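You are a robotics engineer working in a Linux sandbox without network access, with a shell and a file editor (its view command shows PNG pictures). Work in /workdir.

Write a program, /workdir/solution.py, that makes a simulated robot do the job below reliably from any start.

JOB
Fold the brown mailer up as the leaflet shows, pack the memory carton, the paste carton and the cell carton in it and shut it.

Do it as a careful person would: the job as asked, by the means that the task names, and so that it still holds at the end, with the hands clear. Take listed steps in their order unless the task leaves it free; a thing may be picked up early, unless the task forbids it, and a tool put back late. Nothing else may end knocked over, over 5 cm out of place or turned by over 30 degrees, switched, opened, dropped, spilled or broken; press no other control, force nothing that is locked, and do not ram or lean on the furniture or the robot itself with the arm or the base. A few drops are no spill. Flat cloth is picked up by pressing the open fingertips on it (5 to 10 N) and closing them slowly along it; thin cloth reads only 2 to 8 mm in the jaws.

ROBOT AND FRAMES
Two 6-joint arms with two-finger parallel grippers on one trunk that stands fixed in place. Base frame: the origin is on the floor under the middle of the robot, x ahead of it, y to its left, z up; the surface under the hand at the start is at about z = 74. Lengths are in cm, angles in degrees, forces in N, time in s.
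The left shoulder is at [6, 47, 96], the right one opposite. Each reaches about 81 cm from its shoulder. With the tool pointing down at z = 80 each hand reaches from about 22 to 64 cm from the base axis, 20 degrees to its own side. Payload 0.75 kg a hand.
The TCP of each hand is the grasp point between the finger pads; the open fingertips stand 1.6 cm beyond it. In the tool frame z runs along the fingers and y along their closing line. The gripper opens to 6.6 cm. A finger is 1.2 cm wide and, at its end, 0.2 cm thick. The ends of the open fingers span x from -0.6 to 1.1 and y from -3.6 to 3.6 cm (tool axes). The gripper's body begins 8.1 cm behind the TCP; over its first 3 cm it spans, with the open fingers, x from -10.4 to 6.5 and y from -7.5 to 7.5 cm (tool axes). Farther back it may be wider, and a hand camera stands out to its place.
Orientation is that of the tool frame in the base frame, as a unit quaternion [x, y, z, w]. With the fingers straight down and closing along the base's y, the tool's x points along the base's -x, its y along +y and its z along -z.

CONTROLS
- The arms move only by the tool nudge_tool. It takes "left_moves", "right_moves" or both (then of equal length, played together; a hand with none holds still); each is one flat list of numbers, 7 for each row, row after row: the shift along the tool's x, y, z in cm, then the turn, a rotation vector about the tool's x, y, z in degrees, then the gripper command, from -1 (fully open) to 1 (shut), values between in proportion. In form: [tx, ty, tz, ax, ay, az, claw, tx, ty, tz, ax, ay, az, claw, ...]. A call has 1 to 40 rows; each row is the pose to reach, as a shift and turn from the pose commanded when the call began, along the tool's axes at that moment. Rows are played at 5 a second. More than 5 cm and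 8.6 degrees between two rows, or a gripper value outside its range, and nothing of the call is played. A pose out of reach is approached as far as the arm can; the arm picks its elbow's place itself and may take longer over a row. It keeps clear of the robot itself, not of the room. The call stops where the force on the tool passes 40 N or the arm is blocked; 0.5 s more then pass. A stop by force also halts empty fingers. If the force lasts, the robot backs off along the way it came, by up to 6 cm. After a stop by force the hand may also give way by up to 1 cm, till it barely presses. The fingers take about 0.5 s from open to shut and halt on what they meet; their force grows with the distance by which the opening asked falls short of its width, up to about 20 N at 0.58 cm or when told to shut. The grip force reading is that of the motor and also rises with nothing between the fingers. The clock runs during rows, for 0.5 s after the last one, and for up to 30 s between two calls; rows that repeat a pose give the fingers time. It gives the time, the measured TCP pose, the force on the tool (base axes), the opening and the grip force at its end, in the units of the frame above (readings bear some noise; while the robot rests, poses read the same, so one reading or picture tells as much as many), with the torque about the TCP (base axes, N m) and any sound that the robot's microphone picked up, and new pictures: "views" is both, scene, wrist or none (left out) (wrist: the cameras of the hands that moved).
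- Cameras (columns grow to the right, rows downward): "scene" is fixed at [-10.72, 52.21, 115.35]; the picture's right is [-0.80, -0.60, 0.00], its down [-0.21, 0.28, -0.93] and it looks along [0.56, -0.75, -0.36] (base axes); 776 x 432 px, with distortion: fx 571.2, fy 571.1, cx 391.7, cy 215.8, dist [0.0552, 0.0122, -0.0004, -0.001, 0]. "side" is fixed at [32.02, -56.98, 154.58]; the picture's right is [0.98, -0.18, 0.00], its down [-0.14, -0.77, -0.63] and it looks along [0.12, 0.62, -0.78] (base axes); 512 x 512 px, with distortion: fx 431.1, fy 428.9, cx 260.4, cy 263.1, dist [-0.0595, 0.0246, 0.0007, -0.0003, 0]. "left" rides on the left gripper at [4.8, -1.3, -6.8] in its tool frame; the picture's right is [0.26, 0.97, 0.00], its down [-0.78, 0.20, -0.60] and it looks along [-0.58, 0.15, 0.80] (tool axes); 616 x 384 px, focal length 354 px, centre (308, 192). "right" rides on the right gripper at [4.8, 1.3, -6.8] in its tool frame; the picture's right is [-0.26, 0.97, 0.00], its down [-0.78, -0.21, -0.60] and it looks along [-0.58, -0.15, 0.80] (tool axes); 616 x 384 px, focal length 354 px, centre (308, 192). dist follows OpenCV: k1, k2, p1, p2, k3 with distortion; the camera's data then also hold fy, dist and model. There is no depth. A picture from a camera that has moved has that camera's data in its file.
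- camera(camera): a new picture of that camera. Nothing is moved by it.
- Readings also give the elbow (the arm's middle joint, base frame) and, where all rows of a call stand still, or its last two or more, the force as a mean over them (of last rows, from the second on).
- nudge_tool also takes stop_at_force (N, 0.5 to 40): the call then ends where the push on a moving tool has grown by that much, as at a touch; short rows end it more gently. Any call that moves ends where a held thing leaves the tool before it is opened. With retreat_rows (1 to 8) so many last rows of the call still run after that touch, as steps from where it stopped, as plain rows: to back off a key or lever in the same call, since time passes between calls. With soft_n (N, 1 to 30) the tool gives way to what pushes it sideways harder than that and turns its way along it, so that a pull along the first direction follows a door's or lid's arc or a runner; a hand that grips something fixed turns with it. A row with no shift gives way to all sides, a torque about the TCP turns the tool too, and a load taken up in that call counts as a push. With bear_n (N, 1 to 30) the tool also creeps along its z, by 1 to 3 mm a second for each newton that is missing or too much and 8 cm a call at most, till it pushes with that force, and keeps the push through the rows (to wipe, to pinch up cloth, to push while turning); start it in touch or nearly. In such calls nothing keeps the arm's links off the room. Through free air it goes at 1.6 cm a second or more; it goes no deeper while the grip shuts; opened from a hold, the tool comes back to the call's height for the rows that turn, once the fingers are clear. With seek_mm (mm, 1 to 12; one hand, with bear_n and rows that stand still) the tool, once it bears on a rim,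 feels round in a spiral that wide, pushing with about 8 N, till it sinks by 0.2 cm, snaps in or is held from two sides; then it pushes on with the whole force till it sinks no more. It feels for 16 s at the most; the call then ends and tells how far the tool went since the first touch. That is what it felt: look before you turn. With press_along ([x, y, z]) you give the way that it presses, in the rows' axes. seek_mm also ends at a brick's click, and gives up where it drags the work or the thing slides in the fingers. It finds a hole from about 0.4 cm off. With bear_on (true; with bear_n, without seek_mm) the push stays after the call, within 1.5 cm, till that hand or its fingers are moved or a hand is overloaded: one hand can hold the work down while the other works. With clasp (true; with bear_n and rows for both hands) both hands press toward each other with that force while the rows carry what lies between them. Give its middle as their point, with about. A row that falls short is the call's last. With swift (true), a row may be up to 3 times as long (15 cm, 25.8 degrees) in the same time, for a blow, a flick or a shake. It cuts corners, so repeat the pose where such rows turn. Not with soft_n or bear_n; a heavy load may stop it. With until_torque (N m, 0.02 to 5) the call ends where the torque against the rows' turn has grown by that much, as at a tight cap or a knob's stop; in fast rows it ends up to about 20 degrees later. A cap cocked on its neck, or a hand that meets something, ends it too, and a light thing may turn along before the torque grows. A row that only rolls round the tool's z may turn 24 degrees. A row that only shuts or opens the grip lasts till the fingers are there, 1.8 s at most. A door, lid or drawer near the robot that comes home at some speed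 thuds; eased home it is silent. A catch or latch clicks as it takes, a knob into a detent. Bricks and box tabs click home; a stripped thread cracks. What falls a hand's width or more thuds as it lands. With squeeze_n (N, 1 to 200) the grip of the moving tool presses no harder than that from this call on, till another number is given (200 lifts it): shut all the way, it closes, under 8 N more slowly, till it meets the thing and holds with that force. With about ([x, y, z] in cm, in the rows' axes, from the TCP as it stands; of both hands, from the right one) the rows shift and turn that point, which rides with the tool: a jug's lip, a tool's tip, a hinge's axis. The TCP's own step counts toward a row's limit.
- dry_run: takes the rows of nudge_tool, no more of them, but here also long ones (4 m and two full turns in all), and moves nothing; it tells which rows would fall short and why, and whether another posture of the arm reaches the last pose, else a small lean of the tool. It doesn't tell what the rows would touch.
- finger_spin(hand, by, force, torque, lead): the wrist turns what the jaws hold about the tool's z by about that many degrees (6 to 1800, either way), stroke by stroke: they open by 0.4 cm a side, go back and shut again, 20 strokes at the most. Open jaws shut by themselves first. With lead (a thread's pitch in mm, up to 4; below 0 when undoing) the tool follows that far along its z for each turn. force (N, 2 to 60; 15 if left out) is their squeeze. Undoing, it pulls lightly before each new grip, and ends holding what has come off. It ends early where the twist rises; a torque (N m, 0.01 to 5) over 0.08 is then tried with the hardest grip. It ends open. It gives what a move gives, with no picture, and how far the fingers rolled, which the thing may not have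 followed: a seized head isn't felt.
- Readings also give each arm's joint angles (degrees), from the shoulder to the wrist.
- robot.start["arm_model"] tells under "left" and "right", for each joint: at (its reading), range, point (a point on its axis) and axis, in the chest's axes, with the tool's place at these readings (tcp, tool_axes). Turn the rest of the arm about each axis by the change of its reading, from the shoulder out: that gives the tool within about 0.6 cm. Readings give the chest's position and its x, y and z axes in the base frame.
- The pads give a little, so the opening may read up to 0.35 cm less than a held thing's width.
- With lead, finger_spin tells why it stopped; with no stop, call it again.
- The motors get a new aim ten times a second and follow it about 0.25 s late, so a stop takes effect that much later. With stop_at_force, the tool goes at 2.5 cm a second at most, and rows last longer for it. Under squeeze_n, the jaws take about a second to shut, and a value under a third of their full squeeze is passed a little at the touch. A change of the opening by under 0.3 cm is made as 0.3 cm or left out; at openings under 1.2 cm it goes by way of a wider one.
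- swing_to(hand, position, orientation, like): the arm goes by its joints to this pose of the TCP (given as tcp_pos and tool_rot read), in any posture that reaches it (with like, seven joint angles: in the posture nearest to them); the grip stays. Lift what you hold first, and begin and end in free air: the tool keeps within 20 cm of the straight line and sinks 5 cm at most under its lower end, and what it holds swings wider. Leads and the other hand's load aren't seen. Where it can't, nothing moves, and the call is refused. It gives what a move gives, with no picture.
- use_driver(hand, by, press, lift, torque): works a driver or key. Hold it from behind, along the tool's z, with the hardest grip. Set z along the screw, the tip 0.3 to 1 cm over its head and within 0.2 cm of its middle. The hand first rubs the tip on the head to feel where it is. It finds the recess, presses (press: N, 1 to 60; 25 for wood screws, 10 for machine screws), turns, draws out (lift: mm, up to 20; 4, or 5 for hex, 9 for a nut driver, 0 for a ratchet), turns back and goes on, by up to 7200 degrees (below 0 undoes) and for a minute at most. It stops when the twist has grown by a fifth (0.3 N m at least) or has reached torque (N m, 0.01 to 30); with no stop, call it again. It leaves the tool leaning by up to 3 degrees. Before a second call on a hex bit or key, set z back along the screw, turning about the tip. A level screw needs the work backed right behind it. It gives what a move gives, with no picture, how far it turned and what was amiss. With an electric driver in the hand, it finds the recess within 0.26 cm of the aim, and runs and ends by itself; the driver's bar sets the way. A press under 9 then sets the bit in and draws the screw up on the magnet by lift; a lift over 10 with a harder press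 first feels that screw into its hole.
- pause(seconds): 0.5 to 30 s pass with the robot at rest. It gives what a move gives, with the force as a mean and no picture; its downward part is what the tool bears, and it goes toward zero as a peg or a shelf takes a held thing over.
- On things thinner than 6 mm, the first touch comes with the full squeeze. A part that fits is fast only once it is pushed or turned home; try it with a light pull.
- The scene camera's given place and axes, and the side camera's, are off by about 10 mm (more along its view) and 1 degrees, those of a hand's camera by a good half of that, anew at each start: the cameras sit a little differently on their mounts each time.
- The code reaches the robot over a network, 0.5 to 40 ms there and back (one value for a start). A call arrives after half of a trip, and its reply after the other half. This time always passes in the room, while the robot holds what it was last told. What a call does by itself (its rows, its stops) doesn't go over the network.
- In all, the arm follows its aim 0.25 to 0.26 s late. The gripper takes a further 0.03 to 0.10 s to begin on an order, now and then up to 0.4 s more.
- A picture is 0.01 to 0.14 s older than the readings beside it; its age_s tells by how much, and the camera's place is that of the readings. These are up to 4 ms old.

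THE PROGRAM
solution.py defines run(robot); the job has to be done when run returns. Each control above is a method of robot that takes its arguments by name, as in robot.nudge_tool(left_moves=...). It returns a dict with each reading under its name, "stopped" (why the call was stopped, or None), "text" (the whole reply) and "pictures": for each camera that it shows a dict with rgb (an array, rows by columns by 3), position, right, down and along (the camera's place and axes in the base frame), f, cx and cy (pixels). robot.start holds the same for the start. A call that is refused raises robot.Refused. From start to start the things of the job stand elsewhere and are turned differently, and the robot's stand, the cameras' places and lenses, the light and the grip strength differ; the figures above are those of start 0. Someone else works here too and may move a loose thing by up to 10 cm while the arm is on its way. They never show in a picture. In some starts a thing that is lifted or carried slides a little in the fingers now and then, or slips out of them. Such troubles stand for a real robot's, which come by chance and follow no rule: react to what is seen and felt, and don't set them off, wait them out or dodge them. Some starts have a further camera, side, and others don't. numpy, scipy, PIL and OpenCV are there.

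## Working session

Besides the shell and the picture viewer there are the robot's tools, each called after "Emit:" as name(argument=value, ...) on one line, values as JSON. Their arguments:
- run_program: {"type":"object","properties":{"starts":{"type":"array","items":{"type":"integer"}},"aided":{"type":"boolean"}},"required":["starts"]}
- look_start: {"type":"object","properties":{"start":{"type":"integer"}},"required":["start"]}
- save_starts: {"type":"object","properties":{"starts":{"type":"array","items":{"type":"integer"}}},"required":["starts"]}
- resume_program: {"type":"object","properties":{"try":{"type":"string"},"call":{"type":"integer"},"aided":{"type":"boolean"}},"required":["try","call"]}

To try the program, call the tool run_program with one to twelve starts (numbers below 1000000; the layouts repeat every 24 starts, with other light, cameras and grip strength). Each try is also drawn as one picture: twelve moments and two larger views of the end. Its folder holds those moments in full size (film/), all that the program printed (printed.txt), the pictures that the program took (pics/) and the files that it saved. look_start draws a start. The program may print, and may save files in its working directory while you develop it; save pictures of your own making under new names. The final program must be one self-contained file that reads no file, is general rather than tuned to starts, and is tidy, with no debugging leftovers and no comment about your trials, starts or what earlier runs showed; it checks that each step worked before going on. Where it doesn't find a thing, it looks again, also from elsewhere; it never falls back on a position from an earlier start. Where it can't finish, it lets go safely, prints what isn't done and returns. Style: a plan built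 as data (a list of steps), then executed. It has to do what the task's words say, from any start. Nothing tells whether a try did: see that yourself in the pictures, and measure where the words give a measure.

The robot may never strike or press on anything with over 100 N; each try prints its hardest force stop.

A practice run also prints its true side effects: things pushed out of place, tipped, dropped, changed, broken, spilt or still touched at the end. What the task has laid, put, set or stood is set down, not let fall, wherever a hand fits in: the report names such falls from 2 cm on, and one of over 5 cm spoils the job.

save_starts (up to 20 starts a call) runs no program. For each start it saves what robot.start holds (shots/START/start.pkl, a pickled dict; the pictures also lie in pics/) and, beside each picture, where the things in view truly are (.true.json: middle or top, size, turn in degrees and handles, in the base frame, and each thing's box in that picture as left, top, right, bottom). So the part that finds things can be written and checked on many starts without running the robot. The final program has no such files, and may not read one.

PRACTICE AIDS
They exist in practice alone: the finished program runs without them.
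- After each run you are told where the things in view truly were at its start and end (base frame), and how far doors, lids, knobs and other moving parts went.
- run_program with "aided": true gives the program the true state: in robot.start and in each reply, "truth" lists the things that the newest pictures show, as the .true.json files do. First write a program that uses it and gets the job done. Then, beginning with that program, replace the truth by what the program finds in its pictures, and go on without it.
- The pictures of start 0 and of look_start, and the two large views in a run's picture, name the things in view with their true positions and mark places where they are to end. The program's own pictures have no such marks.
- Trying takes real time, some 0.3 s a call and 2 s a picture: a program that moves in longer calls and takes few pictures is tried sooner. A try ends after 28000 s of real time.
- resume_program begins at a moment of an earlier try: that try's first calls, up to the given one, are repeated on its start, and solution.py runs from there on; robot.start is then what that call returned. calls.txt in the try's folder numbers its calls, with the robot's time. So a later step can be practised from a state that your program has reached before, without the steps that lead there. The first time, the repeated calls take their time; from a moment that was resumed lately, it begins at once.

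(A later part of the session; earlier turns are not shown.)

```bash
cd /workdir; cat src/fold.py
```

```text
# ---------------------------------------------------------------- a hand at work

class Worker:
    """One hand. Poses about the mailer are written for the left hand; the right one mirrors them."""

    def __init__(self, bench, side):
        self.bench, self.side, self.body, self.arm = bench, side, bench.body, bench.body[side]

    def pose(self, *args, **options):
        return frame_at(self.bench.mailer.place, self.side)(*args, **options)

    def move(self, *poses, **options):
        self.body.move(**options, **{self.side: list(poses)})

    def swing(self, pose, dwell=0):
        self.body.swing(dwell, **{self.side: pose})

    def choose(self, poses, *choices, **options):
        return self.body.choose(self.side, poses, *choices, **options)

    def own(self, panel):
        return f"{self.side} {panel}"

    def approach(self, pose):
        """Goes to a pose near the mailer. Unless the other hand holds it, it may have been moved meanwhile."""
        self.swing(pose, dwell=0 if self.bench.holder else 2)
        if not self.bench.holder:
            self.bench.confirm(self.side)

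    def expect(self, angles):
        """Names the creases about to be worked, each with the angles at which it may end; the likeliest first."""
        self.bench.outcomes = [dict(zip(angles, choice)) for choice in product(*angles.values())]

    def withdraw(self):
        self.bench.stand_by(self.side)
        self.bench.inspect()

    def touch(self, pose, force, step=0.4):
        self.move(pose.raised(1.6))
        self.move(pose.raised(0.5), pose.pushing(force), step=step, dwell=1)

    def let_go(self):
        """Comes away from whatever the hand touches or pinches."""
        hand = self.arm.goal
        if hand.tip[2] < TABLE + STAND_BY[0][2] - 1 or hand.shut or self.arm.width < 1:
            loose = hand.opened(min(self.arm.width + 3, OPEN) if hand.shut else hand.width)
            back = 3 if hand.shut else 0
            self.move(hand.raised(0), loose, loose, loose.backed(back).raised(2),
                      loose.backed(back + 2).raised(7), squeeze=200)
        self.bench.stand_by(self.side)


def release(bench):
    if bench.holder:
        worker, bench.holder = bench.holder[0], None
        worker.let_go()


def steer(bench, goal):
    """One stage of the blank's way to a place, with fingertips that press on it."""
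    body, force = bench.body, 9
    end, ways = next_stage(bench, bench.mailer.place[:3], goal, hindrance(bench, *bench.cartons.values()))
    body.swing(2, **{side: way[0].raised(6) for side, way in ways.items()})
    bench.confirm(*ways)
    body.move(**{side: way[0].raised(1.5) for side, way in ways.items()})
    body.move(step=0.4, dwell=1, **{side: [way[0].raised(0.5), way[0].pushing(force)] for side, way in ways.items()})
    body.move(step=1, dwell=1, **{side: [
        replace(hand, push=force * (ahead / max(2 * np.linalg.norm(ahead), 0.2) - (0, 0, 1)))
        for hand, ahead in zip(way, np.gradient([hand.tip for hand in way], axis=0))] for side, way in ways.items()})
    body.move(**{side: [way[-1].pushing(force), way[-1].raised(0.7), way[-1].raised(6)] for side, way in ways.items()})
    bench.mailer.place[:3] = end
    bench.stand_by(*ways)
    bench.inspect()


# ---------------------------------------------------------------- folding
# Folded card springs back, so each crease is bent well past its place and kept there a while.

ENDS = {"back": 1, "front": -1}
EAR_LENGTH = 4.55


class Folder(Worker):
    """The holds and strokes that make the box."""

    def hold(self, way):
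        release(self.bench)
        way(self)
        self.bench.holder = self, way
        self.bench.inspect()

    def press(self, spot, angles, force):
        self.approach(self.pose((*spot, 6), aim(*angles)))
        self.touch(self.pose((*spot, 0.35), aim(*angles)), force)

    def press_floor(self):
        """Bears on the floor with the hand turned so that both walls can rise beside it."""
        def poses(camera):
            return [self.pose((-1.5, 1, z), aim(-80, 45, camera)) for z in (0.35, 6)]

        self.press((-1.5, 1), (-80, 45, *self.choose(poses, (15, 25, 0, 35, -12, 45))), 14)

    def press_side(self):
        self.press((1, 13.5), (-90, 43, 180), 18)

    def press_rim(self):
        """Bears on the side wall's top with both fingertips, beside the lid's way."""
        def pose(y, z, inward=0.0, down=0.0):
            return self.pose((-0.7, y, z), aim(-90, 40, -90), 5.8, push=(0, -inward, -down))

        self.approach(pose(12, 12))
        self.move(pose(8.3, 8.5))
        self.move(pose(8.3, 7.4), pose(8.2, 6.9, 2, 12), step=0.4, dwell=2)

    def wall_grip(self, width, part=0.0, place=None):
        """Jaws round the front wall, `part` of the way from upright to how it leans; between the wings once they are bent."""
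        frame = frame_at(self.bench.mailer.place if place is None else place, self.side)
        lean = part * 5 * cos(self.bench.folds["front wall"])
        y, tilt = (-2, 25) if self.bench.folds[self.own("wing")] > 45 else (3, 40)
        return frame((-WALL_X - lean, y, 4.2), aim(-90, tilt, 90), width, shut=width <= CARD)

    def pinch_wall(self, force=8):
        grip = self.wall_grip
        self.approach(grip(4, 1).raised(9))
        self.move(grip(4, 1).raised(3), grip(4, 1), grip(2.5, 0.5), grip(1.5))
        self.move(grip(CARD), dwell=3)
        self.move(grip(CARD).pushing(force), dwell=1)
        if not 0.1 < self.arm.width < 0.7:
            raise Failed("the front wall isn't between the fingers")

    def drag_box(self, goal):
        self.pinch_wall(force=0)
        start = self.bench.mailer.place[:3]
        places = np.linspace(start, start + (*(goal - start)[:2], wrap(goal[2] - start[2])), 6)
        self.move(*(self.wall_grip(CARD, place=place) for place in places), step=1, turn=4, dwell=3)
        self.bench.mailer.place[:3] = goal
        self.let_go()
        self.bench.inspect()

    def ear_frame(self, end, x, wall=None):
        """Axes on the crease of an ear: y out along the flat ear, z off its wall."""
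        name, sign = f"{end} wall", SIDES[self.side]
        axes, shift = self.bench.mailer.folded({} if wall is None else {name: wall}).frames()[name]
        return Frame(shift + axes @ vec(x * ENDS[end], EAR_Y * sign, 0), axes * (1, sign, 1))

    def scoop_ear(self, end):
        """One fingertip stands by the crease; the other takes the ear's edge, close to the table, and turns it up."""
        def pose(lean, angle=-2.5, shut=False):
            axes = rot_x(angle) @ rot_y(-lean) @ aim(90, 0, 180)
            return self.ear_frame(end, 8)((0, -1.3, CARD), axes, EAR_LENGTH + 0.9 if shut else OPEN, -1, shut=shut)

        pose = partial(pose, *self.choose(lambda lean: [pose(lean), pose(lean, 38, True)], (0, 5, 10, 15, -8)))
        self.approach(pose().raised(6))
        self.expect({self.own(f"{end} ear"): (17, 0)})
        self.touch(pose(), 10, step=0.3)
        self.move(pose(shut=True).pushing(10), dwell=6, squeeze=7)
        self.move(*(pose(angle, True).pushing(10) for angle in (-5, -5, 38)), turn=7.5)
        loose = replace(pose(38), width=OPEN)
        self.move(loose.raised(1), loose.raised(1), loose.raised(6), squeeze=200)
        self.withdraw()

    def lift_wall(self, end):
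        """Slips a finger under the bent ear, pinches it, and lifts its wall by it."""
        ear, wall = (self.bench.folds[name] for name in (self.own(f"{end} ear"), f"{end} wall"))
        along, top, rest = aim(-90, 40, 180)[:, 2], 65, 29

        def edge(angle):
            return vec(0, EAR_LENGTH * cos(angle), CARD / 2 + EAR_LENGTH * sin(angle))

        def under(x, pitch, angle=ear, out=0.0, up=0.0):
            tip = edge(angle) + along * min((edge(ear)[2] - CARD) / cos(40), 2) + (0, out, up)
            return self.ear_frame(end, x)(tip, aim(-90, 40, 180) @ rot_y(pitch * ENDS[end]), 3.3, 1)

        def grip(x, pitch, angle, width=CARD, force=0.0):
            return self.ear_frame(end, x, angle)((0, 1.22, 1.6), aim(-90, 40, 180) @ rot_y(pitch * ENDS[end]),
                                                 width, 0, (0, 0, force), width <= CARD)

        way = self.choose(lambda *way: [under(*way, out=2.2), grip(*way, wall), grip(*way, top)],
                          (8.2, 7.2), (25, 18, 10, 2))
        under, grip = partial(under, *way), partial(grip, *way)
        self.approach(under(out=2.2, up=6))
        self.expect({f"{end} wall": (27, 14, 0), self.own(f"{end} ear"): (24, 5)})
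        self.move(under(out=2.2, up=1.5))
        self.move(under(out=2.2, up=0.3), under(out=1.2), under(out=-0.3),
                  *(under(angle) for angle in (25, 35) if angle > ear), grip(wall, 2), step=0.7)
        self.move(grip(wall), dwell=3)
        self.move(*(grip(angle, force=4) for angle in np.linspace(wall + 7, top, 9)), dwell=1)
        self.move(*(grip(top + (rest - top) * part, force=4 - 4 * part) for part in np.linspace(0, 1, 6)))
        loose = grip(rest, 2.5)
        self.move(loose, loose, loose.backed(4), loose.backed(4).raised(5))
        self.withdraw()

    def fork(self, angle, force=0.0, y=None, gap=0.0, low=True, width=4.0):
        """Open jaws round the side of the lid, whose back rests on one fingertip."""
        radius = 8.6 if low else np.interp(angle, (30, 88, 114), (18, 18.6, 8.6))
        y = np.interp(angle, (60, 90), (6.2 if low else 4, 6.2)) if y is None else y
        along = aim(np.interp(angle, (30, 88, 114, 143), (-70, -90, -82, -80)),
                    np.interp(angle, (88, 114, 143), (64, 58, 56)), 0)[:, 2]
        normal = vec(-sin(angle), 0, cos(angle))
        tip = vec(WALL_X + radius * cos(angle), y, CARD / 2 + radius * sin(angle)) - (CARD / 2 + gap) * normal
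        return self.pose(tip, facing(along, normal), width, -1, normal * force)

    def sweep_back(self, top=143, seconds=15):
        """Leads the back wall over by the lid: far out while it is low, near its crease from upright on."""
        folds = self.bench.folds
        low = folds["back wall"] > 55
        start = folds["back wall"] + folds["lid"] * (0.3 if low else 0.65)
        fork = partial(self.fork, low=low, width=5 if top < 100 else 4)
        self.approach(fork(start, y=17 if low else 12, gap=2).raised(4))
        self.expect({"back wall": (86, 72, 58, 43, 28), "lid": (0, 20), **({self.own("back ear"): (0,)} if top > 100 else {})})
        self.move(fork(start, y=15 if low else 11, gap=2), fork(start, gap=2), fork(start))
        self.move(*(fork(angle, min((angle - start) / 20, np.interp(angle, (90, 114, 140), (1.5, 2.8, 4))))
                    for angle in np.linspace(start, top, 2 + int((top - start) / 7))), step=2)
        self.body.wait(seconds)
        self.move(*(fork(angle, (angle - 83) / 25, low=True) for angle in np.linspace(top, 83, 2 + (top - 83) // 9)),
                  fork(83, gap=2, low=True), fork(83, y=16, gap=2, low=True))
        self.withdraw()

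    def sweep_front(self, top=143, seconds=10):
        """The shut fingers push the front wall over from outside."""
        def pose(angle, force=0.0, gap=0.0):
            x, z = ((6.22 * cos(angle) + 0.45, 6.22 * sin(angle) - 1.3) if angle <= 90 else
                    (4.9 * cos(angle) + 0.45 * sin(angle), 4.9 * sin(angle) - 0.35 * cos(angle)))
            return self.pose((-WALL_X - x - gap, -5, CARD / 2 + z), aim(0, 22, 180),
                             push=force * vec(sin(angle), 0, cos(angle)))

        start = self.bench.folds["front wall"]
        self.approach(pose(start, gap=1).raised(7))
        self.expect({"front wall": (84, 65, 46, 28), self.own("front ear"): (0,)})
        self.move(pose(start, gap=1))
        self.move(*(pose(angle, min(4, (angle - start) / 9)) for angle in np.linspace(start, top, 12)))
        self.body.wait(seconds)
        self.move(*(pose(angle, (angle - 85) / 17) for angle in np.linspace(top, 85, 5)[1:]),
                  pose(78, gap=1), pose(78, gap=1).raised(9))
        self.withdraw()

    def fold_ear(self, end):
        """The shut fingers lead an ear in about its crease. At the back they begin low, since the
        wall gives way, and the gripper has to be in front of the lid's wing before it goes in."""
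        sign, back = ENDS[end], end == "back"
        hinge = 5.3 + 2.5 * cos(self.bench.folds[f"{end} wall"])

        def pose(angle, force=0.0, gap=0.55, out=0.0):
            radius, z, tilt, azimuth = (np.interp(angle, (20, 42, 75), values) for values in (
                (3.7, 3.4, 3.1), (1.9, 2, 3.3), (54, 55, 60), (-86, -78, -72)))
            x = np.interp(angle, (60, 130), (hinge, 6.4))
            if not back:
                x, z, tilt, azimuth = hinge, 3.5, 61, -90
            y = EAR_Y + out + radius * cos(angle) + 0.3 * sin(angle)
            return self.pose((sign * (x - radius * sin(angle) + gap * cos(angle)), y, z), aim(azimuth, tilt, azimuth - 90),
                             push=-force * vec(sign * cos(angle), sin(angle), 0))

        self.approach(pose(0, gap=2.4, out=3.5).raised(5))
        self.expect({self.own(f"{end} ear"): (92, 65, 35, 5), f"{end} wall": (70, 85) if back else (88,)})
        self.move(pose(0, gap=2.4, out=3).raised(0.5), pose(0, gap=2.2), step=2)
        self.move(pose(0, 2.5), pose(20, 2.5), pose(42, 2.5), step=1.2, dwell=1)
        self.move(*(pose(angle, 2) for angle in np.linspace(58, 162 if back else 138, 7)), step=1.2)
        self.body.wait(8)
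        self.move(*map(pose, (135, 120, 105, 85, 70)), pose(70).backed(6), pose(70).backed(7).raised(6), step=1.2)
        self.withdraw()

    def lift_side(self):
        """A finger pad takes the flat side's outer edge and lifts it by friction."""
        def pose(y, z, inward=0.0, down=0.0):
            return self.pose((-2.5, y, z), aim(-90, 20, 180), 3, 1, (0, -inward, -down))

        def arc(angle, force=0.0, out=0.0):
            radius = np.interp(angle, (0, 3, 6, 10, 15, 22, 30, 60), (12.98, 12.96, 12.9, 12.75, 12.5, 12.2, 12, 11.8))
            return pose(SIDE_Y + radius * cos(angle) + out, 0.1 + radius * sin(angle),
                        force * cos(angle), force * sin(angle) / 2)

        self.approach(pose(EDGE_Y + 1.2, 6))
        self.expect({self.own("outer wall"): (32, 16, 0)})
        self.touch(pose(EDGE_Y + 1.2, 0.1), 2)
        self.move(pose(EDGE_Y + 1, 0.1, 1.5, 2), pose(EDGE_Y, 0.1, 1.5, 2), pose(EDGE_Y, 0.1, 4, 2), step=0.3, dwell=1)
        self.move(*(arc(angle, 4) for angle in (1, 3, 6, 10, 15, 22, 30, 41, 52, 63, 74)), dwell=5)
        self.move(arc(59, out=1.2), arc(44, out=2.5), arc(29, out=3.7), arc(29, out=3.7).raised(4))
        self.withdraw()

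    def roll_pose(self, lean, outer, top, inner, force=2.5, gap=0.0):
        """One fingertip on the inner wall's back; the other comes to lie outside the outer wall."""
        angle = outer + top + inner
        along = np.interp(angle, (55, 140, 200, 235), (3.2, 3.2, 4, 4.2))
        y, z, _ = (vec(SIDE_Y, CARD / 2, 0) + (TOP_Y - SIDE_Y) * heading(outer) + (INNER_Y - TOP_Y) * heading(outer + top)
                   + along * heading(angle) + (CARD / 2 + 0.26 * max(sin(angle), 0) + gap) * heading(angle - 90))
        tilt = np.interp(angle, (55, 120, 200, 250), (45, 32, 14, 0))
        axes = rot_y(np.interp(angle, (55, 150), (0, -lean))) @ aim(-90, tilt, 180)
        return self.pose((-0.7, y, max(z, CARD)), axes, np.interp(angle, (125, 170, 195, 225), (0, 6, 6, 4.4)), -1,
                         force * vec(0, -sin(angle), cos(angle)))

    def roll_side(self):
        """Rolls the side wall up and over the ears, pinches it flat and slides its tab home."""
        def pinch(lean, y, z, tilt, width, force, shut=True):
            return self.pose((-0.7, y, z), rot_y(-lean) @ aim(-90, tilt, 180), width, -1, (0, force, 0), shut)

        lean, = self.choose(lambda lean: [pinch(lean, 6, 2.1, -6, 2.9, 0)], (21, 25, 29, 33))
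        pinch, roll = partial(pinch, lean), partial(self.roll_pose, lean)
        creases = [self.own(name) for name in ("outer wall", "wall top", "inner wall")]
        start, clicks = vec(*(self.bench.folds[name] for name in creases)), self.body.clicks
        under, out = roll(*start, 0, 1.5), self.bench.mailer.axes[:, 1] * SIDES[self.side]
        self.approach(under.moved(5.5 * out).raised(5))
        self.bench.outcomes = [dict(zip(creases, angles)) for angles in (
            (90, 85, 95), (70, 60, 70), (47, 53, 44), (40, 25, 20), (25, 5, 10))]
        self.move(under.moved(4 * out).raised(0.5), under)
        self.move(*(roll(*start + vec(91 - start[0], 8, 8) * part, 1.5 * part) for part in np.linspace(0, 1, 5)), step=1.5)
        self.move(*(roll(91, top, 12) for top in (45, 60, 75, 85)), step=1.5)
        self.move(*(roll(91, 90, inner) for inner in (20, 32, 45)), step=1)
        self.move(pinch(5.4, 2.7, 0, 4, 2, False), pinch(6.3, 2.1, -6, 2.9, 3, False), step=1)
        self.move(pinch(6.6, 2.1, -6, 2.4, 3), dwell=3)
        self.move(pinch(7.6, 2.6, 0, 1.4, 5), pinch(8, 3, 5, 1, 5), turn=3, dwell=3)
        self.move(pinch(8, 2.6, 0, 1, 0), dwell=1)
        self.move(pinch(8, 2.6, 0, 1, 0), dwell=3, squeeze=7)
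        self.move(pinch(8, 1.4, 0, 1, 0).pushing(16), step=0.3, dwell=3)
        loose = self.arm.goal.opened(3)
        self.move(*[pinch(8, 1.4, 0, 1, 0)] * 2, loose, loose, loose.backed(7), loose.backed(7).raised(4), squeeze=200)
        if self.body.clicks > clicks:
            self.bench.lock(self.side)
        self.withdraw()

    def seat_side(self):
        """Presses on the rolled wall's top till its tab clicks into the slot."""
        top, clicks = self.pose((0, 8.5, 6.7), rot_y(-21) @ aim(-90, 0, 180)), self.body.clicks
        self.approach(top.raised(6))
        self.touch(top, 10)
        self.move(top.pushing(14), dwell=3)
        self.move(top.raised(1), top.raised(6))
        self.withdraw()
        if self.body.clicks > clicks or self.bench.folds[self.own("outer wall")] > 84:
            self.bench.lock(self.side)

    def fold_wing(self):
        def pose(angle, force=0.0, gap=0.55, radius=4.3):
            azimuth = np.interp(angle, (20, 110), (-90, -70))
            tip = WALL_X - radius * sin(angle) + gap * cos(angle), WING_Y + radius * cos(angle) + 0.4 * sin(angle), 11.6
            return self.pose(tip, aim(azimuth, 75, azimuth - 90), push=-force * heading(angle))

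        self.approach(pose(0, gap=2, radius=9))
        self.expect({self.own("wing"): (98, 75, 50, 25, 0)})
        self.move(pose(0, gap=2))
        self.move(*(pose(angle, 2.7) for angle in np.linspace(0, 158, 13)), step=1.3)
        self.body.wait(8)
        self.move(*map(pose, (150, 130, 110, 90, 75)), pose(75).backed(5), step=1.5)
        self.withdraw()

    def fold_tuck(self):
        """Pinches the tuck from above and turns it forward."""
        def pose(lean, lid, tuck, force=0.0, width=CARD):
            axes = rot_y(-lid - tuck - min(force, max(tuck, 0))) @ aim(-90, lean, 90)
            return self.pose(on_tuck(lid, tuck, 2) + (0, 2, 0), axes, width, shut=width <= CARD).pushing(force)

        lid, tuck = self.bench.folds["lid"], self.bench.folds["tuck"]
        way = np.linspace((lid, tuck), (-3, 96), 14)
        pose = partial(pose, *self.choose(lambda lean: [pose(lean, *angles) for angles in way], (0, 6, 12, 18)))
        self.approach(self.pose(on_tuck(lid, tuck, 7.3) + (0, 2, 0), aim(-40, max(tuck, 0) + 20, 90), 5))
        self.expect({"tuck": (55, 30, 5), "lid": (0, 15)})
        self.move(pose(lid, tuck, width=4))
        self.move(pose(lid, tuck), dwell=3)
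        self.move(*(pose(*angles, 4) for angles in way))
        self.body.wait(10)
        self.move(pose(-2, 90, 3), pose(-1, 75, 2), pose(0, 60))
        loose = pose(0, 60, width=4)
        self.move(loose, loose, loose.backed(7))
        self.withdraw()

    def shut_lid(self):
        """Open jaws straddle the corner of lid and tuck, bend the tuck in and lead it
        behind the front wall; then the fingertip that rests on the lid presses it shut."""
        def corner(lean, lid, tuck, gap, force):
            tilt, spot = max(0, lid - 25), on_tuck(lid, tuck, 3.8, CARD / 2)
            depth = CARD / 2 - (spot - on_tuck(lid, tuck, 0)) @ vec(cos(lid), 0, sin(lid))
            axes = rot_y(-tilt) @ aim(-90, lean, 90)
            return self.pose(spot, axes, depth / cos(lid - tilt) + gap, -1).pushing(force)

        start, tucks = np.clip(self.bench.folds["lid"], 0, 54), np.linspace(self.bench.folds["tuck"] + 5, 118, 5)
        caught = max(start, 25)
        lean, = self.choose(lambda lean: [corner(lean, start, tucks[0], 0.6, 0).backed(5)], (0, 6, 12, 18))
        corner = partial(corner, lean)
        self.approach(corner(start, tucks[0], 0.6, 0).backed(5))
        self.expect({"lid": (90, 78, 62, 45, 28, 10), "tuck": (92, 60)})
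        self.move(corner(start, tucks[0], 0.6, 0).backed(1),
                  *(corner(start, tuck, 0.6, force) for tuck, force in zip(tucks, (0, 3, 4, 5, 6))),
                  *(corner(lid, 120, 0.4, 6) for lid in np.linspace(start, caught, 4)[1:]), step=1.2)
        self.move(corner(caught, 122, -0.2, 4), squeeze=11, dwell=3)
        self.move(*(corner(lid, 122, -0.2, 4) for lid in np.linspace(caught, 64, 6)[1:]), step=1.5)
        self.move(self.on_lid(75, 4, 25, 4.5), self.on_lid(76, 5), squeeze=200, step=1.2)
        release(self.bench)
        self.push_lid(80, 12)

    def on_lid(self, lid, force, tilt=8, width=OPEN):
        return self.pose(on_tuck(lid, 0, 6.5 - LID_LENGTH, CARD / 2), aim(0, tilt, 90), width, 1,
                         -force * vec(cos(lid), 0, sin(lid)))

    def push_lid(self, lid, force):
        self.move(self.on_lid(lid, 7), self.on_lid(90, force), step=1.2, dwell=5)
        self.body.wait(5)
        self.move(*(self.on_lid(90, 0).raised(height) for height in (0, 1, 9)))
        self.withdraw()

    def press_lid(self):
        """Presses home a lid whose tuck is in."""
        lid = self.bench.folds["lid"]
        self.approach(self.on_lid(lid, 0).raised(6))
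        self.expect({"lid": (90, lid)})
        self.move(self.on_lid(lid, 0).raised(1))
        self.push_lid(lid, 18)


def on_tuck(lid, tuck, along, off=0.0):
    """A point `along` the tuck from its crease and `off` its back, with the back wall upright."""
    def way(angle):
        return vec(-sin(angle), 0, cos(angle))

    return (vec(WALL_X, 0, CARD / 2 + WALL_HEIGHT) + LID_LENGTH * way(lid)
            + along * way(lid + tuck) + off * way(lid + tuck - 90))
```

```bash
cd /workdir; cat src/pack.py
```

```text
# ---------------------------------------------------------------- moving the cartons

# Where each carton lies in the box, clear of the lid's tuck and wings: x, y, and
# by how much the hand leans off the side wall. The longest is put against the back wall.
SLOTS = {"memory": (0.4, -0.55, 0), "paste": (0.7, -4.85, -12), "cell": (0.6, 4.35, 12)}
LEANS = (15, 8, 0, -10, 25, -20, 35, -30, 45, -40)
PACKING_LEANS = (15, 12, 18)
CARRY_HEIGHT, RIM_HEIGHT = 3.2, 9.0

# Ways past the standing lid: places in the mailer's frame, each with a least height.
DETOURS = [[(-3, 0, 11)], [(-6, 0, 16)]] + [
    [(x, y * sign, 0) for x, y in spots] for sign in SIDES.values()
    for spots in ([(5, 25)], [(-9, 18)], [(-3, 19)], [(7, 27), (-7, 24)], [(-7, 24), (7, 27)])]


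def grip(carton, lean, flip, spare=0.0):
    """Jaws across the carton's width, leaning along its length; open by `spare`, or shut."""
    tip = carton.point(0.6 * cos(flip) * sin(lean) / cos(lean), 0, 0.35)
    return Hand(tip, carton.axes @ aim(flip, lean, flip), min(carton.size[1] + spare, OPEN), shut=not spare)


class Packer(Worker):
    """The moves of a hand with a carton."""

    def room(self, name, load=0.0):
        """Rates poses by their distance from the mailer and the other cartons."""
        things = [self.bench.mailer] + [carton for carton in self.bench.cartons.values() if carton.name != name]
        points = np.vstack([thing.gather("rim")[::2] for thing in things] + [self.bench.mailer.gather("spread")])
        points = points[points[:, 2] > TABLE + 0.6]
        return lambda hands: clearance(hands, points, load) - 0.2

    def can_grip(self, carton, lean, flip, room, margin=0.15):
        hand = grip(carton, lean, flip, 2.2)
        poses = [hand, hand.raised(RIM_HEIGHT)]
        return self.arm.ease(poses) > margin and room(poses) > margin

    def grips(self, carton, room, leans=LEANS, margin=0.15):
        return (way for way in product(leans, (0, 180))
                if (self.side, carton.name, *way) not in self.bench.barred and self.can_grip(carton, *way, room, margin))

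    def travel(self, goal, room, heights=(0, 6, 14), dwell=0):
        """Swings to a pose, round or over the mailer where that is in the way."""
        start = self.arm.goal

        def stations(height, detour, part):
            first, last = start.raised(height), goal.raised(max(start.tip[2] + height - goal.tip[2], 0) if height else 0)
            level, mailer = max(first.tip[2], last.tip[2]) - TABLE, self.bench.mailer
            axes = mailer.axes @ aim(0, 15, 0) if part is None else first.toward(last, part).axes
            between = [replace(goal, tip=mailer.point(x, y, max(z, level)), axes=axes) for x, y, z in detour]
            return [first, *between, last, goal] if height else [*between, goal]

        def poses(*way):
            stops = [start, *stations(*way)]
            if self.arm.ease(stops[1:-1]) < 0:
                return stops
            return [hand for a, b in zip(stops, stops[1:]) for hand in self.arm.flight(a, b)]

        *stops, last = stations(*self.choose(poses, heights, [[], *DETOURS], (0.5, None, 0, 1), room=room))
        for stop in stops:
            self.swing(stop)
        self.swing(last, dwell)

    def come_to(self, name, hand):
        """Hovers over a pose at the carton, and makes sure that the carton is still there."""
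        carton = self.bench.cartons[name]
        before, room = carton.place.copy(), self.room(name)

        def hover(ahead, height):
            return [hand.moved(hand.axes[:, 0] * (ahead, ahead, 0)).backed(3).raised(height)]

        self.bench.step_aside(OTHER[self.side])
        self.travel(*hover(*self.choose(hover, (2.5, 0), (4, 2), room=room)), room, dwell=3)
        self.bench.look_at_carton(name, self.side)
        if not near(carton.place, before - (0, 0, 180 * round((before[2] - carton.place[2]) / 180), 0, 0, 0), 2):
            raise Failed(f"the {name} carton has been moved")

    def feel_grip(self, carton):
        if abs(self.arm.width - carton.size[1] + 0.1) > 0.5:
            raise Failed(f"the {carton.name} carton isn't between the fingers")

    def pick(self, carton, lean, flip, height):
        self.move(grip(carton, lean, flip, 2.2).raised(2.5), dwell=1)
        self.move(grip(carton, lean, flip, 2.2), step=0.8, dwell=1)
        self.move(grip(carton, lean, flip), dwell=4)
        self.feel_grip(carton)
        self.body.carrying = True
        self.move(grip(carton, lean, flip).raised(height), step=1.5, dwell=1)
        self.feel_grip(carton)

    def put_down(self, hand, spare):
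        """Sets the carton down and eases the grip before it opens, lest the fingers fly apart."""
        self.move(hand.raised(0.8), step=1.5)
        self.move(hand.pushing(3), step=0.4, dwell=2, squeeze=6)
        self.body.carrying = False
        self.move(hand.opened(hand.width), dwell=1)
        self.move(hand.opened(min(hand.width + spare, OPEN)), dwell=3, squeeze=200)

    @contextmanager
    def carrying(self, name, lean, flip, height):
        """Picks a carton up, and puts it back if it can't be brought to its place.
        A grip with which there was no way is not tried again."""
        carton = self.bench.cartons[name]
        try:
            self.come_to(name, grip(carton, lean, flip, 2.2))
            origin = carton.at(*carton.place)
            self.pick(carton, lean, flip, height)
            yield
            self.bench.barred.clear()
        except Failed as trouble:
            if isinstance(trouble, Unreachable):
                self.bench.barred.add((self.side, name, lean, flip))
            if self.body.carrying:
                carton.place[:], home = origin.place, grip(origin, lean, flip)
                self.body.wait(0.5)
                self.feel_grip(carton)
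                self.move(replace(self.arm.goal, shut=True).raised(max(TABLE + height - self.arm.goal.tip[2], 0)))
                self.travel(home.raised(height), self.room(name))
                self.put_down(home, 2.2)
            raise
        finally:
            self.body.carrying = False

    def leave(self, name):
        """Rises from a carton that has been let go, and sees how it lies."""
        hand = self.arm.goal
        self.move(hand.backed(3), hand.backed(4).raised(4.5), step=1.5, dwell=2)
        self.bench.look_at_carton(name, self.side)
        self.retire(name)

    def retire(self, name):
        self.travel(stand_by_pose(self.side), self.room(name))
        self.bench.stand_by(OTHER[self.side])

    def carry(self, name, way, place):
        carton = self.bench.cartons[name]
        hand = grip(carton.at(*place), *way)
        with self.carrying(name, *way, CARRY_HEIGHT):
            self.travel(hand.raised(CARRY_HEIGHT), self.room(name, carton.size[0]), heights=(0, 5))
            self.feel_grip(carton)
            self.put_down(hand, 2.2)
        carton.place[:] = *place, 0, 0, 0
        self.leave(name)

    def sliding_poses(self, carton, place, lean):
        out = carton.origin - shoulder(self.side)
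        azimuth = np.degrees(np.arctan2(out[1], out[0]))
        return [Hand(vec(*spot, TABLE + carton.size[2]), aim(azimuth, lean, azimuth + 180))
                for spot in (carton.place[:2], place[:2])]

    def slide(self, name, lean, place):
        """Draws a carton over the table with the shut fingers pressing on its top."""
        carton = self.bench.cartons[name]
        self.come_to(name, self.sliding_poses(carton, place, lean)[0].opened(OPEN))
        start, end = self.sliding_poses(carton, place, lean)
        self.touch(start, 6)
        self.move(*(replace(hand, push=2.5 * unit(end.tip - start.tip) - (0, 0, 6)) for hand in (start, end)), step=1, dwell=1)
        self.move(end.pushing(6), end.raised(1.5))
        carton.place[:3] = place
        self.move(end.raised(2.5).opened(OPEN))
        self.leave(name)

    def pack(self, name, way):
        """Brings a carton over the box, sees how the two lie to each other, and lowers it into its slot."""
        bench, carton = self.bench, self.bench.cartons[name]
        home, y, roll = SLOTS[name]

        def lying(x, height=0.0):
            return carton.at(*bench.mailer.point(x, y, 0)[:2], bench.mailer.place[2],
                             CARD + height + carton.size[1] / 2 * abs(sin(roll)), 0, roll)

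        with self.carrying(name, *way, RIM_HEIGHT):
            self.travel(grip(lying(-2, RIM_HEIGHT), way[0], 0), self.room(name, carton.size[0]), heights=(0,), dwell=3)
            self.feel_grip(carton)
            carton.place[:] = lying(-2, RIM_HEIGHT).place
            bench.look_at_load(name, self.side)
            bench.inspect([camera for camera in bench.mounts if camera != OTHER[self.side]])
            slid = self.arm.now().tip - grip(carton, way[0], 0).tip

            def hand(x, height=0.0):
                return grip(lying(x, height), way[0], 0).moved(slid)

            self.move(hand(0.1, RIM_HEIGHT), step=1, dwell=2)
            self.move(hand(0.1, 2), hand(home, 1), step=1)
            self.feel_grip(carton)
            self.put_down(hand(home), 0.6)
        carton.place[:] = *lying(home).place[:3], CARD, 0, 0
        bench.laid.add(name)
        loose = self.arm.goal
        self.move(loose.backed(3), loose.backed(9), loose.backed(10).opened(OPEN), step=1.5, dwell=2)
        bench.inspect([camera for camera in bench.mounts if camera != OTHER[self.side]])
        bench.look_at_carton(name, self.side)
        self.retire(name)


def open_table(bench, name, margin):
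    """The cells at least `margin` from the other cartons, and clear of the mailer and the table's edges."""
    others = covered(*(carton.gather("corners") for carton in bench.cartons.values() if carton.name != name))
    return ~grown(~bench.tables, 0.5) & ~grown(others, margin) & ~grown(footprint(bench.mailer), 1.5)


def find_carry(bench, packers, carton, area, suits):
    """The handiest move that brings a carton to a place in the area that suits, if there is one."""
    room, options = packers[0].room(carton.name), []
    places = free_places(carton, area & open_table(bench, carton.name, 2.5), carton.place[2] + np.arange(-180, 180, 20))
    cost = np.linalg.norm((places - carton.place[:3]) * (1, 1, 0.04), axis=1) + 20 * ~look_up(bench.table, places)
    for packer in packers:
        for lean, flip in list(packer.grips(carton, room))[:4]:
            wrists = laid_out(-(WRIST_TO_TCP + 1.6) * sin(lean) * heading(flip)[None], places)[:, 0]
            within = np.linalg.norm(wrists - shoulder(packer.side)[:2], axis=1) < 58
            options += [(cost[k] + 0.3 * abs(lean - 15), packer, (lean, flip), places[k]) for k in np.flatnonzero(within)]
    for _, packer, way, place in sorted(options, key=lambda option: option[0]):
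        moved = carton.at(*place)
        if packer.can_grip(moved, *way, room, 0.3) and suits(moved):
            return partial(packer.carry, carton.name, way, place)
    return None


def find_slide(bench, packers, carton):
    """The shortest slide that brings a carton to where a hand can grip it, if there is one."""
    room, lane = packers[0].room(carton.name), open_table(bench, carton.name, 1) | grown(footprint(carton), 1)
    places, rim = free_places(carton, lane, carton.place[2:3]), carton.at(0, 0, 0).gather("rim")[::4]
    places = places[look_up(lane, laid_out(rim, np.linspace(carton.place[:3], places, 12))).all((0, 2))]
    places = places[np.argsort(np.hypot(*(places - carton.place[:3])[:, :2].T))][:150]
    for leans, place, packer in product((LEANS[:4], LEANS), places, packers):
        if any(packer.grips(carton.at(*place), room, leans, 0.7)):
            with suppress(Unreachable):
                lean, = packer.choose(partial(packer.sliding_poses, carton, place), (30, 40, 50, 57), room=room)
                return partial(packer.slide, carton.name, lean, place)
    return None


def find_move(bench, packers, name, area, suits=lambda carton: True):
    """A move that brings a carton to a place in the area that suits, or else nearer to a hand that can."""
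    carton, room = bench.cartons[name], packers[0].room(name)
    idle = [packer for packer in packers if not any(packer.grips(carton, room))]
    if len(idle) == len(packers):
        return find_slide(bench, packers, carton)
    move = find_carry(bench, packers, carton, area, suits)
    if move or not idle:
        return move
    return find_carry(bench, packers, carton, bench.table & within_reach(idle[0].side, 68),
                      lambda moved: any(idle[0].grips(moved, room, LEANS[:5], 0.6)))
```

```bash
cd /workdir; cat src/core.py
```

```text
"""Folds the brown mailer, packs the three cartons in it and shuts it."""
import re
from contextlib import contextmanager, suppress
from copy import copy
from dataclasses import dataclass, field, replace
from functools import partial
from itertools import product
from typing import Callable

import cv2
import numpy as np
from scipy.ndimage import map_coordinates
from scipy.spatial.distance import cdist
from scipy.spatial.transform import Rotation

# ---------------------------------------------------------------- geometry

TABLE = 74.0
SIDES = {"left": 1, "right": -1}
OTHER = {"left": "right", "right": "left"}


class Failed(Exception):
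    """A step did not come out as it should."""


class Unreachable(Failed):
    """No way was found to make a move."""


class Stopped(Failed):
    """The robot ended a move early."""


def vec(*values):
    return np.array(values, float)


def unit(v):
    return np.asarray(v, float) / np.linalg.norm(v)


def sin(degrees):
    return np.sin(np.radians(degrees))


def cos(degrees):
    return np.cos(np.radians(degrees))


def wrap(degrees):
    return (degrees + 180) % 360 - 180


def rot_x(a):
    c, s = cos(a), sin(a)
    return np.array([[1, 0, 0], [0, c, -s], [0, s, c]])


def rot_y(a):
    c, s = cos(a), sin(a)
    return np.array([[c, 0, s], [0, 1, 0], [-s, 0, c]])


def rot_z(a):
    c, s = cos(a), sin(a)
    return np.array([[c, -s, 0], [s, c, 0], [0, 0, 1]])


def rot(vector):
    return Rotation.from_rotvec(vector, degrees=True).as_matrix()


def turn_between(a, b):
    """Rotation vector in degrees, in the axes of a, that leads from a to b."""
    return Rotation.from_matrix(a.T @ b).as_rotvec(degrees=True)


def heading(azimuth):
    return vec(cos(azimuth), sin(azimuth), 0)


def facing(along, closing):
    """Tool axes with the fingers `along`, closing as nearly along `closing` as may be."""
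    y = unit(closing - along * (closing @ along))
    return np.column_stack([np.cross(y, along), y, along])


def aim(azimuth, tilt, camera):
    """Tool axes: down with the hand camera toward the azimuth `camera`, then
    tilted so that the fingertips lead toward `azimuth`."""
    x = heading(camera)
    down = np.column_stack([x, np.cross([0, 0, -1], x), [0, 0, -1]])
    return rot(heading(azimuth - 90) * tilt) @ down


# ---------------------------------------------------------------- the arms

UPPER_ARM = vec(5.955, 0, 30)
FOREARM = 30.0
WRIST_TO_TCP = 19.97
OPEN = 6.6
JOINT_LOW = vec(-170, -100, 16, -172, 6, -172)
JOINT_HIGH = vec(170, 68, 174, 172, 123, 172)
JOINT_ROOM = vec(20, 6, 14, 50, 14, 25)
JOINT_STIFFNESS = vec(43, 265, 227, 10, 37, 10.4)
LAG_FORWARD = vec(0.12, 0.45, 0.35, 0.0, 0.25, 0.3)
LAG_BACKWARD = vec(0.05, -0.8, -0.5, -0.4, -0.25, -0.2)

# Balls (x, y, z, radius) about the TCP that have to stay off the robot's base,
# the base's front edge (x, z), and the gripper's corners that may meet the table.
HAND_BALLS = np.array([[x, y * s, z, r] for s in (1, -1) for x, y, z, r in (
    (0, 0, 2.2, 2.4), (0, 3.6, -4.6, 3.9), (0, 5.2, -8.6, 3.6), (5.4, 1.4, -8, 1.5),
    (-10, 1, -11.1, 2.3), (-0.6, 0, -18.4, 4.8), (0, 0, -14, 4.2), (0.2, 3.5, -0.2, 2.1))])
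BASE_EDGE = vec(16.7, 82.3)
HAND_CORNERS = np.array([[x, y * s, z] for s in (1, -1) for x, y, z in (
    (2, 7.5, -8.1), (-2, 7.5, -8.1), (6.3, 2.5, -7.5), (-11, 3, -11))])


def shoulder(side):
    return vec(6, 47 * SIDES[side], 96)


def forward(side, q, jacobian=False):
    """TCP position and tool axes for six joint angles."""
    g, root = -SIDES[side], shoulder(side)
    waist = rot_z(g * q[0])
    upper = waist @ rot_y(q[1])
    lower = upper @ rot_y(q[2])
    rolled = lower @ rot_z(g * q[3])
    hand = rolled @ rot_y(q[4])
    elbow = root + upper @ UPPER_ARM
    wrist = elbow + lower[:, 2] * FOREARM
    tcp = wrist + hand[:, 2] * WRIST_TO_TCP
    if not jacobian:
        return tcp, hand @ rot_z(g * q[5])
    axes = np.array([g * waist[:, 2], waist[:, 1], upper[:, 1],
                     g * lower[:, 2], rolled[:, 1], g * hand[:, 2]])
    return axes, np.array([root, root, elbow, wrist, wrist, wrist])


def inverse(side, tcp, axes):
    """Joint angles, elbow up, for a tool pose; beyond the arm's length, with the elbow straight."""
    g, length = -SIDES[side], np.linalg.norm(UPPER_ARM)
    wrist = tcp - axes[:, 2] * WRIST_TO_TCP - shoulder(side)
    bend = (wrist @ wrist - length ** 2 - FOREARM ** 2) / (2 * FOREARM * length)
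    bend = np.degrees(np.arccos(np.clip(bend, -1, 1)))
    crank = np.degrees(np.arctan2(UPPER_ARM[0], UPPER_ARM[2]))
    waist = np.degrees(np.arctan2(wrist[1], wrist[0]))
    lift = np.degrees(np.arctan2(np.hypot(*wrist[:2]), wrist[2])
                      - np.arctan2(FOREARM * sin(bend), length + FOREARM * cos(bend))) - crank
    w = (rot_z(waist) @ rot_y(lift + bend + crank)).T @ axes
    hand = np.degrees([g * np.arctan2(w[1, 2], w[0, 2]), np.arccos(np.clip(w[2, 2], -1, 1)),
                       g * np.arctan2(w[2, 1], -w[2, 0])])
    return np.r_[g * waist, lift, bend + crank, hand]


@dataclass
class Hand:
    """Where a hand is to be. `tip` is the point between the fingertips, or,
    with `finger` = +-1, the inner edge of the fingertip on that side of the
    tool's y. `push` is the force to put on what the tip touches."""
    tip: np.ndarray
    axes: np.ndarray
    width: float = 0.0
    finger: int = 0
    push: np.ndarray = field(default_factory=lambda: np.zeros(3))
    shut: bool = False

    @property
    def lever(self):
        return self.axes @ vec(0.31, self.finger * self.width / 2, 1.6)

    @property
    def tcp(self):
        return self.tip - self.lever

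    @property
    def claw(self):
        return 1.0 if self.shut else float(np.clip(1 - 2 * self.width / OPEN, -1, 1))

    def by_finger(self, finger):
        other = replace(self, finger=finger)
        return replace(other, tip=self.tcp + other.lever)

    def moved(self, shift, **changes):
        return replace(self, tip=self.tip + shift, **changes)

    def raised(self, height, **changes):
        return self.moved(vec(0, 0, height), push=np.zeros(3), **changes)

    def backed(self, distance, **changes):
        return self.moved(-self.axes[:, 2] * distance, push=np.zeros(3), **changes)

    def pushing(self, force):
        """The same pose, bearing down with this force."""
        return replace(self, push=vec(0, 0, -force))

    def opened(self, width):
        return replace(self.by_finger(0), width=width, shut=False, push=np.zeros(3))

    def toward(self, end, part):
        """The pose that lies this part of the way to `end`."""
        start = self.by_finger(end.finger)
        return replace(end, tip=start.tip + (end.tip - start.tip) * part,
                       axes=start.axes @ rot(turn_between(start.axes, end.axes) * part),
                       width=start.width + (end.width - start.width) * part,
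                       push=start.push + (end.push - start.push) * part)


def camera_pose(picture):
    axes = np.column_stack([picture["right"], picture["down"], picture["along"]])
    return vec(*picture["position"]), Rotation.from_matrix(axes).as_matrix()


class Arm:
    """One arm: how its readings differ from the truth, and what it was last told."""

    def __init__(self, side, reading):
        self.side = side
        self.offset = np.zeros(6)
        self.shift = np.zeros(3)
        self.drift = np.zeros(6)
        self.take(reading)
        self.restart()
        (tcp, tool), (eye, axes) = self.read, camera_pose(reading["pictures"][side])
        self.lens = tool.T @ (eye - tcp), tool.T @ axes

    def take(self, reading):
        self.read = (vec(*reading[self.side + "_tcp_pos"]),
                     Rotation.from_quat(reading[self.side + "_tool_rot"]).as_matrix())
        self.width = reading[self.side + "_grip_width"]
        self.force = vec(*reading[self.side + "_wrist_force"])

    def restart(self, shut=False):
        """After a stop the robot's command is the pose that it measures."""
        self.command = self.read
        self.goal = replace(self.now(), shut=shut)

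    def true_pose(self, read):
        tcp, axes = forward(self.side, inverse(self.side, *read) + self.offset)
        return tcp + self.shift, axes

    def now(self, finger=0):
        tcp, axes = self.true_pose(self.read)
        hand = Hand(tcp, axes, self.width, finger)
        return hand.moved(hand.lever)

    def joints(self, hand):
        """True joint angles for a pose, or None where the arm can't take it."""
        q = inverse(self.side, hand.tcp - self.shift, hand.axes)
        if (q - self.offset < JOINT_LOW).any() or (q - self.offset > JOINT_HIGH).any():
            return None
        return q

    def ease(self, hands):
        """How well the arm can follow these poses: below 0 not at all, 1 with room to spare."""
        worst, last = 1.0, None
        for hand in hands:
            tcp = hand.tcp
            q = inverse(self.side, tcp - self.shift, hand.axes) - self.offset
            if q[2] < JOINT_LOW[2]:
                return -9.0
            gap = (tcp + HAND_BALLS[:, :3] @ hand.axes.T)[:, ::2] - BASE_EDGE
            base = np.linalg.norm(np.maximum(gap, 0), axis=1) + np.minimum(gap.max(1), 0)
            table = tcp[2] + (HAND_CORNERS @ hand.axes[2]).min() - TABLE
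            worst = min(worst, *(np.minimum(q - JOINT_LOW, JOINT_HIGH - q) / JOINT_ROOM),
                        ((base - HAND_BALLS[:, 3]).min() - 0.5) / 2, (table - 0.5) / 1.5)
            if last is not None and np.abs(q - last).max() > 150:
                return -9.0
            last = q
        return worst

    def flight(self, start, goal, count=None):
        """Poses from start to goal by way of the joints, never below the tip's straight line."""
        start, last = start.by_finger(goal.finger), self.joints(goal)
        first = inverse(self.side, start.tcp - self.shift, start.axes)
        if last is None:
            raise Failed(f"the {self.side} arm can't reach {goal.tip.round(1)}")
        count = count or 1 + int(max(np.abs(last - first).max() / 7, np.linalg.norm(goal.tip - start.tip) / 4))
        poses = []
        for part in np.arange(1, count + 1) / count:
            tcp, axes = forward(self.side, first + (last - first) * part)
            hand = replace(goal, tip=tcp + self.shift, axes=axes)
            hand = hand.moved(hand.lever)
            poses.append(hand.raised(max(start.toward(goal, part).tip[2] - hand.tip[2], 0)))
        return poses

    def give(self, q, hand):
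        """How far the soft joints must be led on to exert the hand's push."""
        axes, points = forward(self.side, q, jacobian=True)
        torque = (np.cross(hand.tip - points, hand.push) * axes).sum(1) / 100
        return np.degrees(torque / JOINT_STIFFNESS)

    def commands(self, hands):
        """Poses to ask for so that the arm truly passes through these."""
        last = inverse(self.side, self.goal.tcp - self.shift, self.goal.axes)
        last = last + self.give(last, self.goal)
        poses, drift = [], self.drift
        for hand in hands:
            q = self.joints(hand)
            if q is None:
                raise Failed(f"the {self.side} arm can't reach {hand.tip.round(1)}")
            q = q + self.give(q, hand)
            drift = np.clip(drift + wrap(q - last) / 0.1, -1, 1)
            lag = (LAG_FORWARD + LAG_BACKWARD + drift * (LAG_FORWARD - LAG_BACKWARD)) / 2
            poses.append(forward(self.side, q - self.offset + lag))
            last = q
        self.drift = drift
        return poses


class Body:
    """Both arms, moved by true fingertip poses in the base frame."""

    def __init__(self, robot):
        self.robot = robot
        self.reply = robot.start
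        self.arms = {side: Arm(side, robot.start) for side in SIDES}
        self.clicks = 0
        self.carrying = False

    def __getitem__(self, side):
        return self.arms[side]

    def note(self, reply):
        self.reply = reply
        for arm in self.arms.values():
            arm.take(reply)
        self.clicks += "click" in reply["text"]

    def wait(self, seconds):
        self.note(self.robot.pause(seconds=seconds))

    def choose(self, side, poses, *choices, room=lambda hands: 1):
        """The first values among the choices with which `poses` comes easily to the arm.
        `room` rates the poses' distance from other things as Arm.ease does the joints'."""
        best = (-np.inf, None)
        for ranks in product(*(range(len(values)) for values in choices)):
            values, handicap = [options[rank] for options, rank in zip(choices, ranks)], 0.04 * sum(ranks)
            if 1 - handicap > best[0]:
                ease = self[side].ease(hands := poses(*values))
                if ease > 0 and (ease := min(ease, room(hands))) > 0 and ease - handicap > best[0]:
                    best = (ease - handicap, values)
        if best[1] is None:
            raise Unreachable(f"the {side} arm can't reach {hands[-1].tip.round(1)}")
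        return best[1]

    def move(self, step=3.0, turn=7.0, dwell=0, squeeze=None, swift=False, **ways):
        """Leads each hand named through its list of poses, in step with the other."""
        ways = {side: way if isinstance(way, list) else [way] for side, way in ways.items()}
        rows = {side: [self[side].goal] for side in ways}
        for k in range(max(map(len, ways.values()))):
            legs = {side: (rows[side][-1], way[min(k, len(way) - 1)]) for side, way in ways.items()}
            count = max(max(np.linalg.norm(b.tip - a.by_finger(b.finger).tip) / step,
                            np.linalg.norm(turn_between(a.axes, b.axes)) / turn,
                            np.linalg.norm(b.push - a.push) / 5, 1) for a, b in legs.values())
            count = int(np.ceil(count - 1e-6))
            for side, (a, b) in legs.items():
                rows[side] += [a.toward(b, (i + 1) / count) for i in range(count)]
        self.play({side: way[1:] + way[-1:] * dwell for side, way in rows.items()}, squeeze, swift)

    def play(self, rows, squeeze=None, swift=False):
        """Sends rows of hand poses. Where card merely slides in the fingers the
        robot stops and drops both hands' aims; they are then taken up again."""
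        poses = {side: self[side].commands(way) for side, way in rows.items()}
        todo = [{side: (*poses[side][k], way[k]) for side, way in rows.items()}
                for k in range(len(next(iter(rows.values()))))]
        options = {name: value for name, value in (("squeeze_n", squeeze), ("swift", swift)) if value}
        slides = 0
        while todo:
            todo = self.split(todo, 3 if swift else 1)
            aims = {side: (*arm.command, arm.goal) for side, arm in self.arms.items()}
            try:
                self.send(todo[:40], options)
                todo = todo[40:]
            except Stopped as stop:
                row, slides = re.search(r"row (\d+).*left the tool", str(stop)), slides + 1
                if row is None or slides > 3 or self.carrying:
                    raise
                todo = [{**aims, **step} for step in todo[max(int(row[1]) - 1, 0):]]

    def split(self, todo, stride):
        """The same way in rows that are short enough for the robot."""
        last, plan = {side: arm.command for side, arm in self.arms.items()}, []
        for step in todo:
            legs = {side: (tcp - last[side][0], turn_between(last[side][1], axes))
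                    for side, (tcp, axes, _) in step.items()}
            count = 1 + int(max(max(np.linalg.norm(shift) / 4.9, np.linalg.norm(turn) / 8.5)
                                for shift, turn in legs.values()) / stride)
            plan += [{side: (last[side][0] + shift * part, last[side][1] @ rot(turn * part), step[side][2])
                      for side, (shift, turn) in legs.items()} for part in np.arange(1, count + 1) / count]
            last = step
        return plan

    def send(self, plan, options):
        call = dict(options)
        for side in plan[0]:
            origin, frame = self[side].command
            call[side + "_moves"] = [
                float(value) for tcp, axes, hand in (row[side] for row in plan)
                for value in (*frame.T @ (tcp - origin), *turn_between(frame, axes), hand.claw)]
        try:
            self.note(self.robot.nudge_tool(**call))
        except self.robot.Refused as refusal:
            raise Failed(str(refusal)) from refusal
        text = self.reply["text"]
        why = self.reply["stopped"] or next(
            (words for words in ("out of reach", "meet the robot") if words in text), None)
        if why:
            for side, arm in self.arms.items():
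                arm.restart(arm.goal.shut or any(row[side][2].shut for row in plan if side in row))
            raise Stopped(str(why))
        for side, (tcp, axes, hand) in plan[-1].items():
            self[side].command, self[side].goal = (tcp, axes), hand

    def swing(self, dwell=0, **goals):
        """Takes each hand named through free air to its goal."""
        count = max(len(self[side].flight(self[side].goal, goal)) for side, goal in goals.items())
        rows = {side: self[side].flight(self[side].goal, goal, count) for side, goal in goals.items()}
        self.play({side: way + way[-1:] * dwell for side, way in rows.items()})


class Frame:
    """Axes in which poses are written. Mirrored axes turn the left hand's poses into the right hand's."""

    def __init__(self, origin, axes):
        self.origin, self.axes = origin, axes
        self.sign = int(np.sign(np.linalg.det(axes)))

    def __call__(self, tip, axes, width=0.0, finger=0, push=(0, 0, 0), shut=False):
        return Hand(self.origin + self.axes @ tip, self.axes @ axes * (1, self.sign, 1),
                    width, finger * self.sign, self.axes @ push, shut)
```

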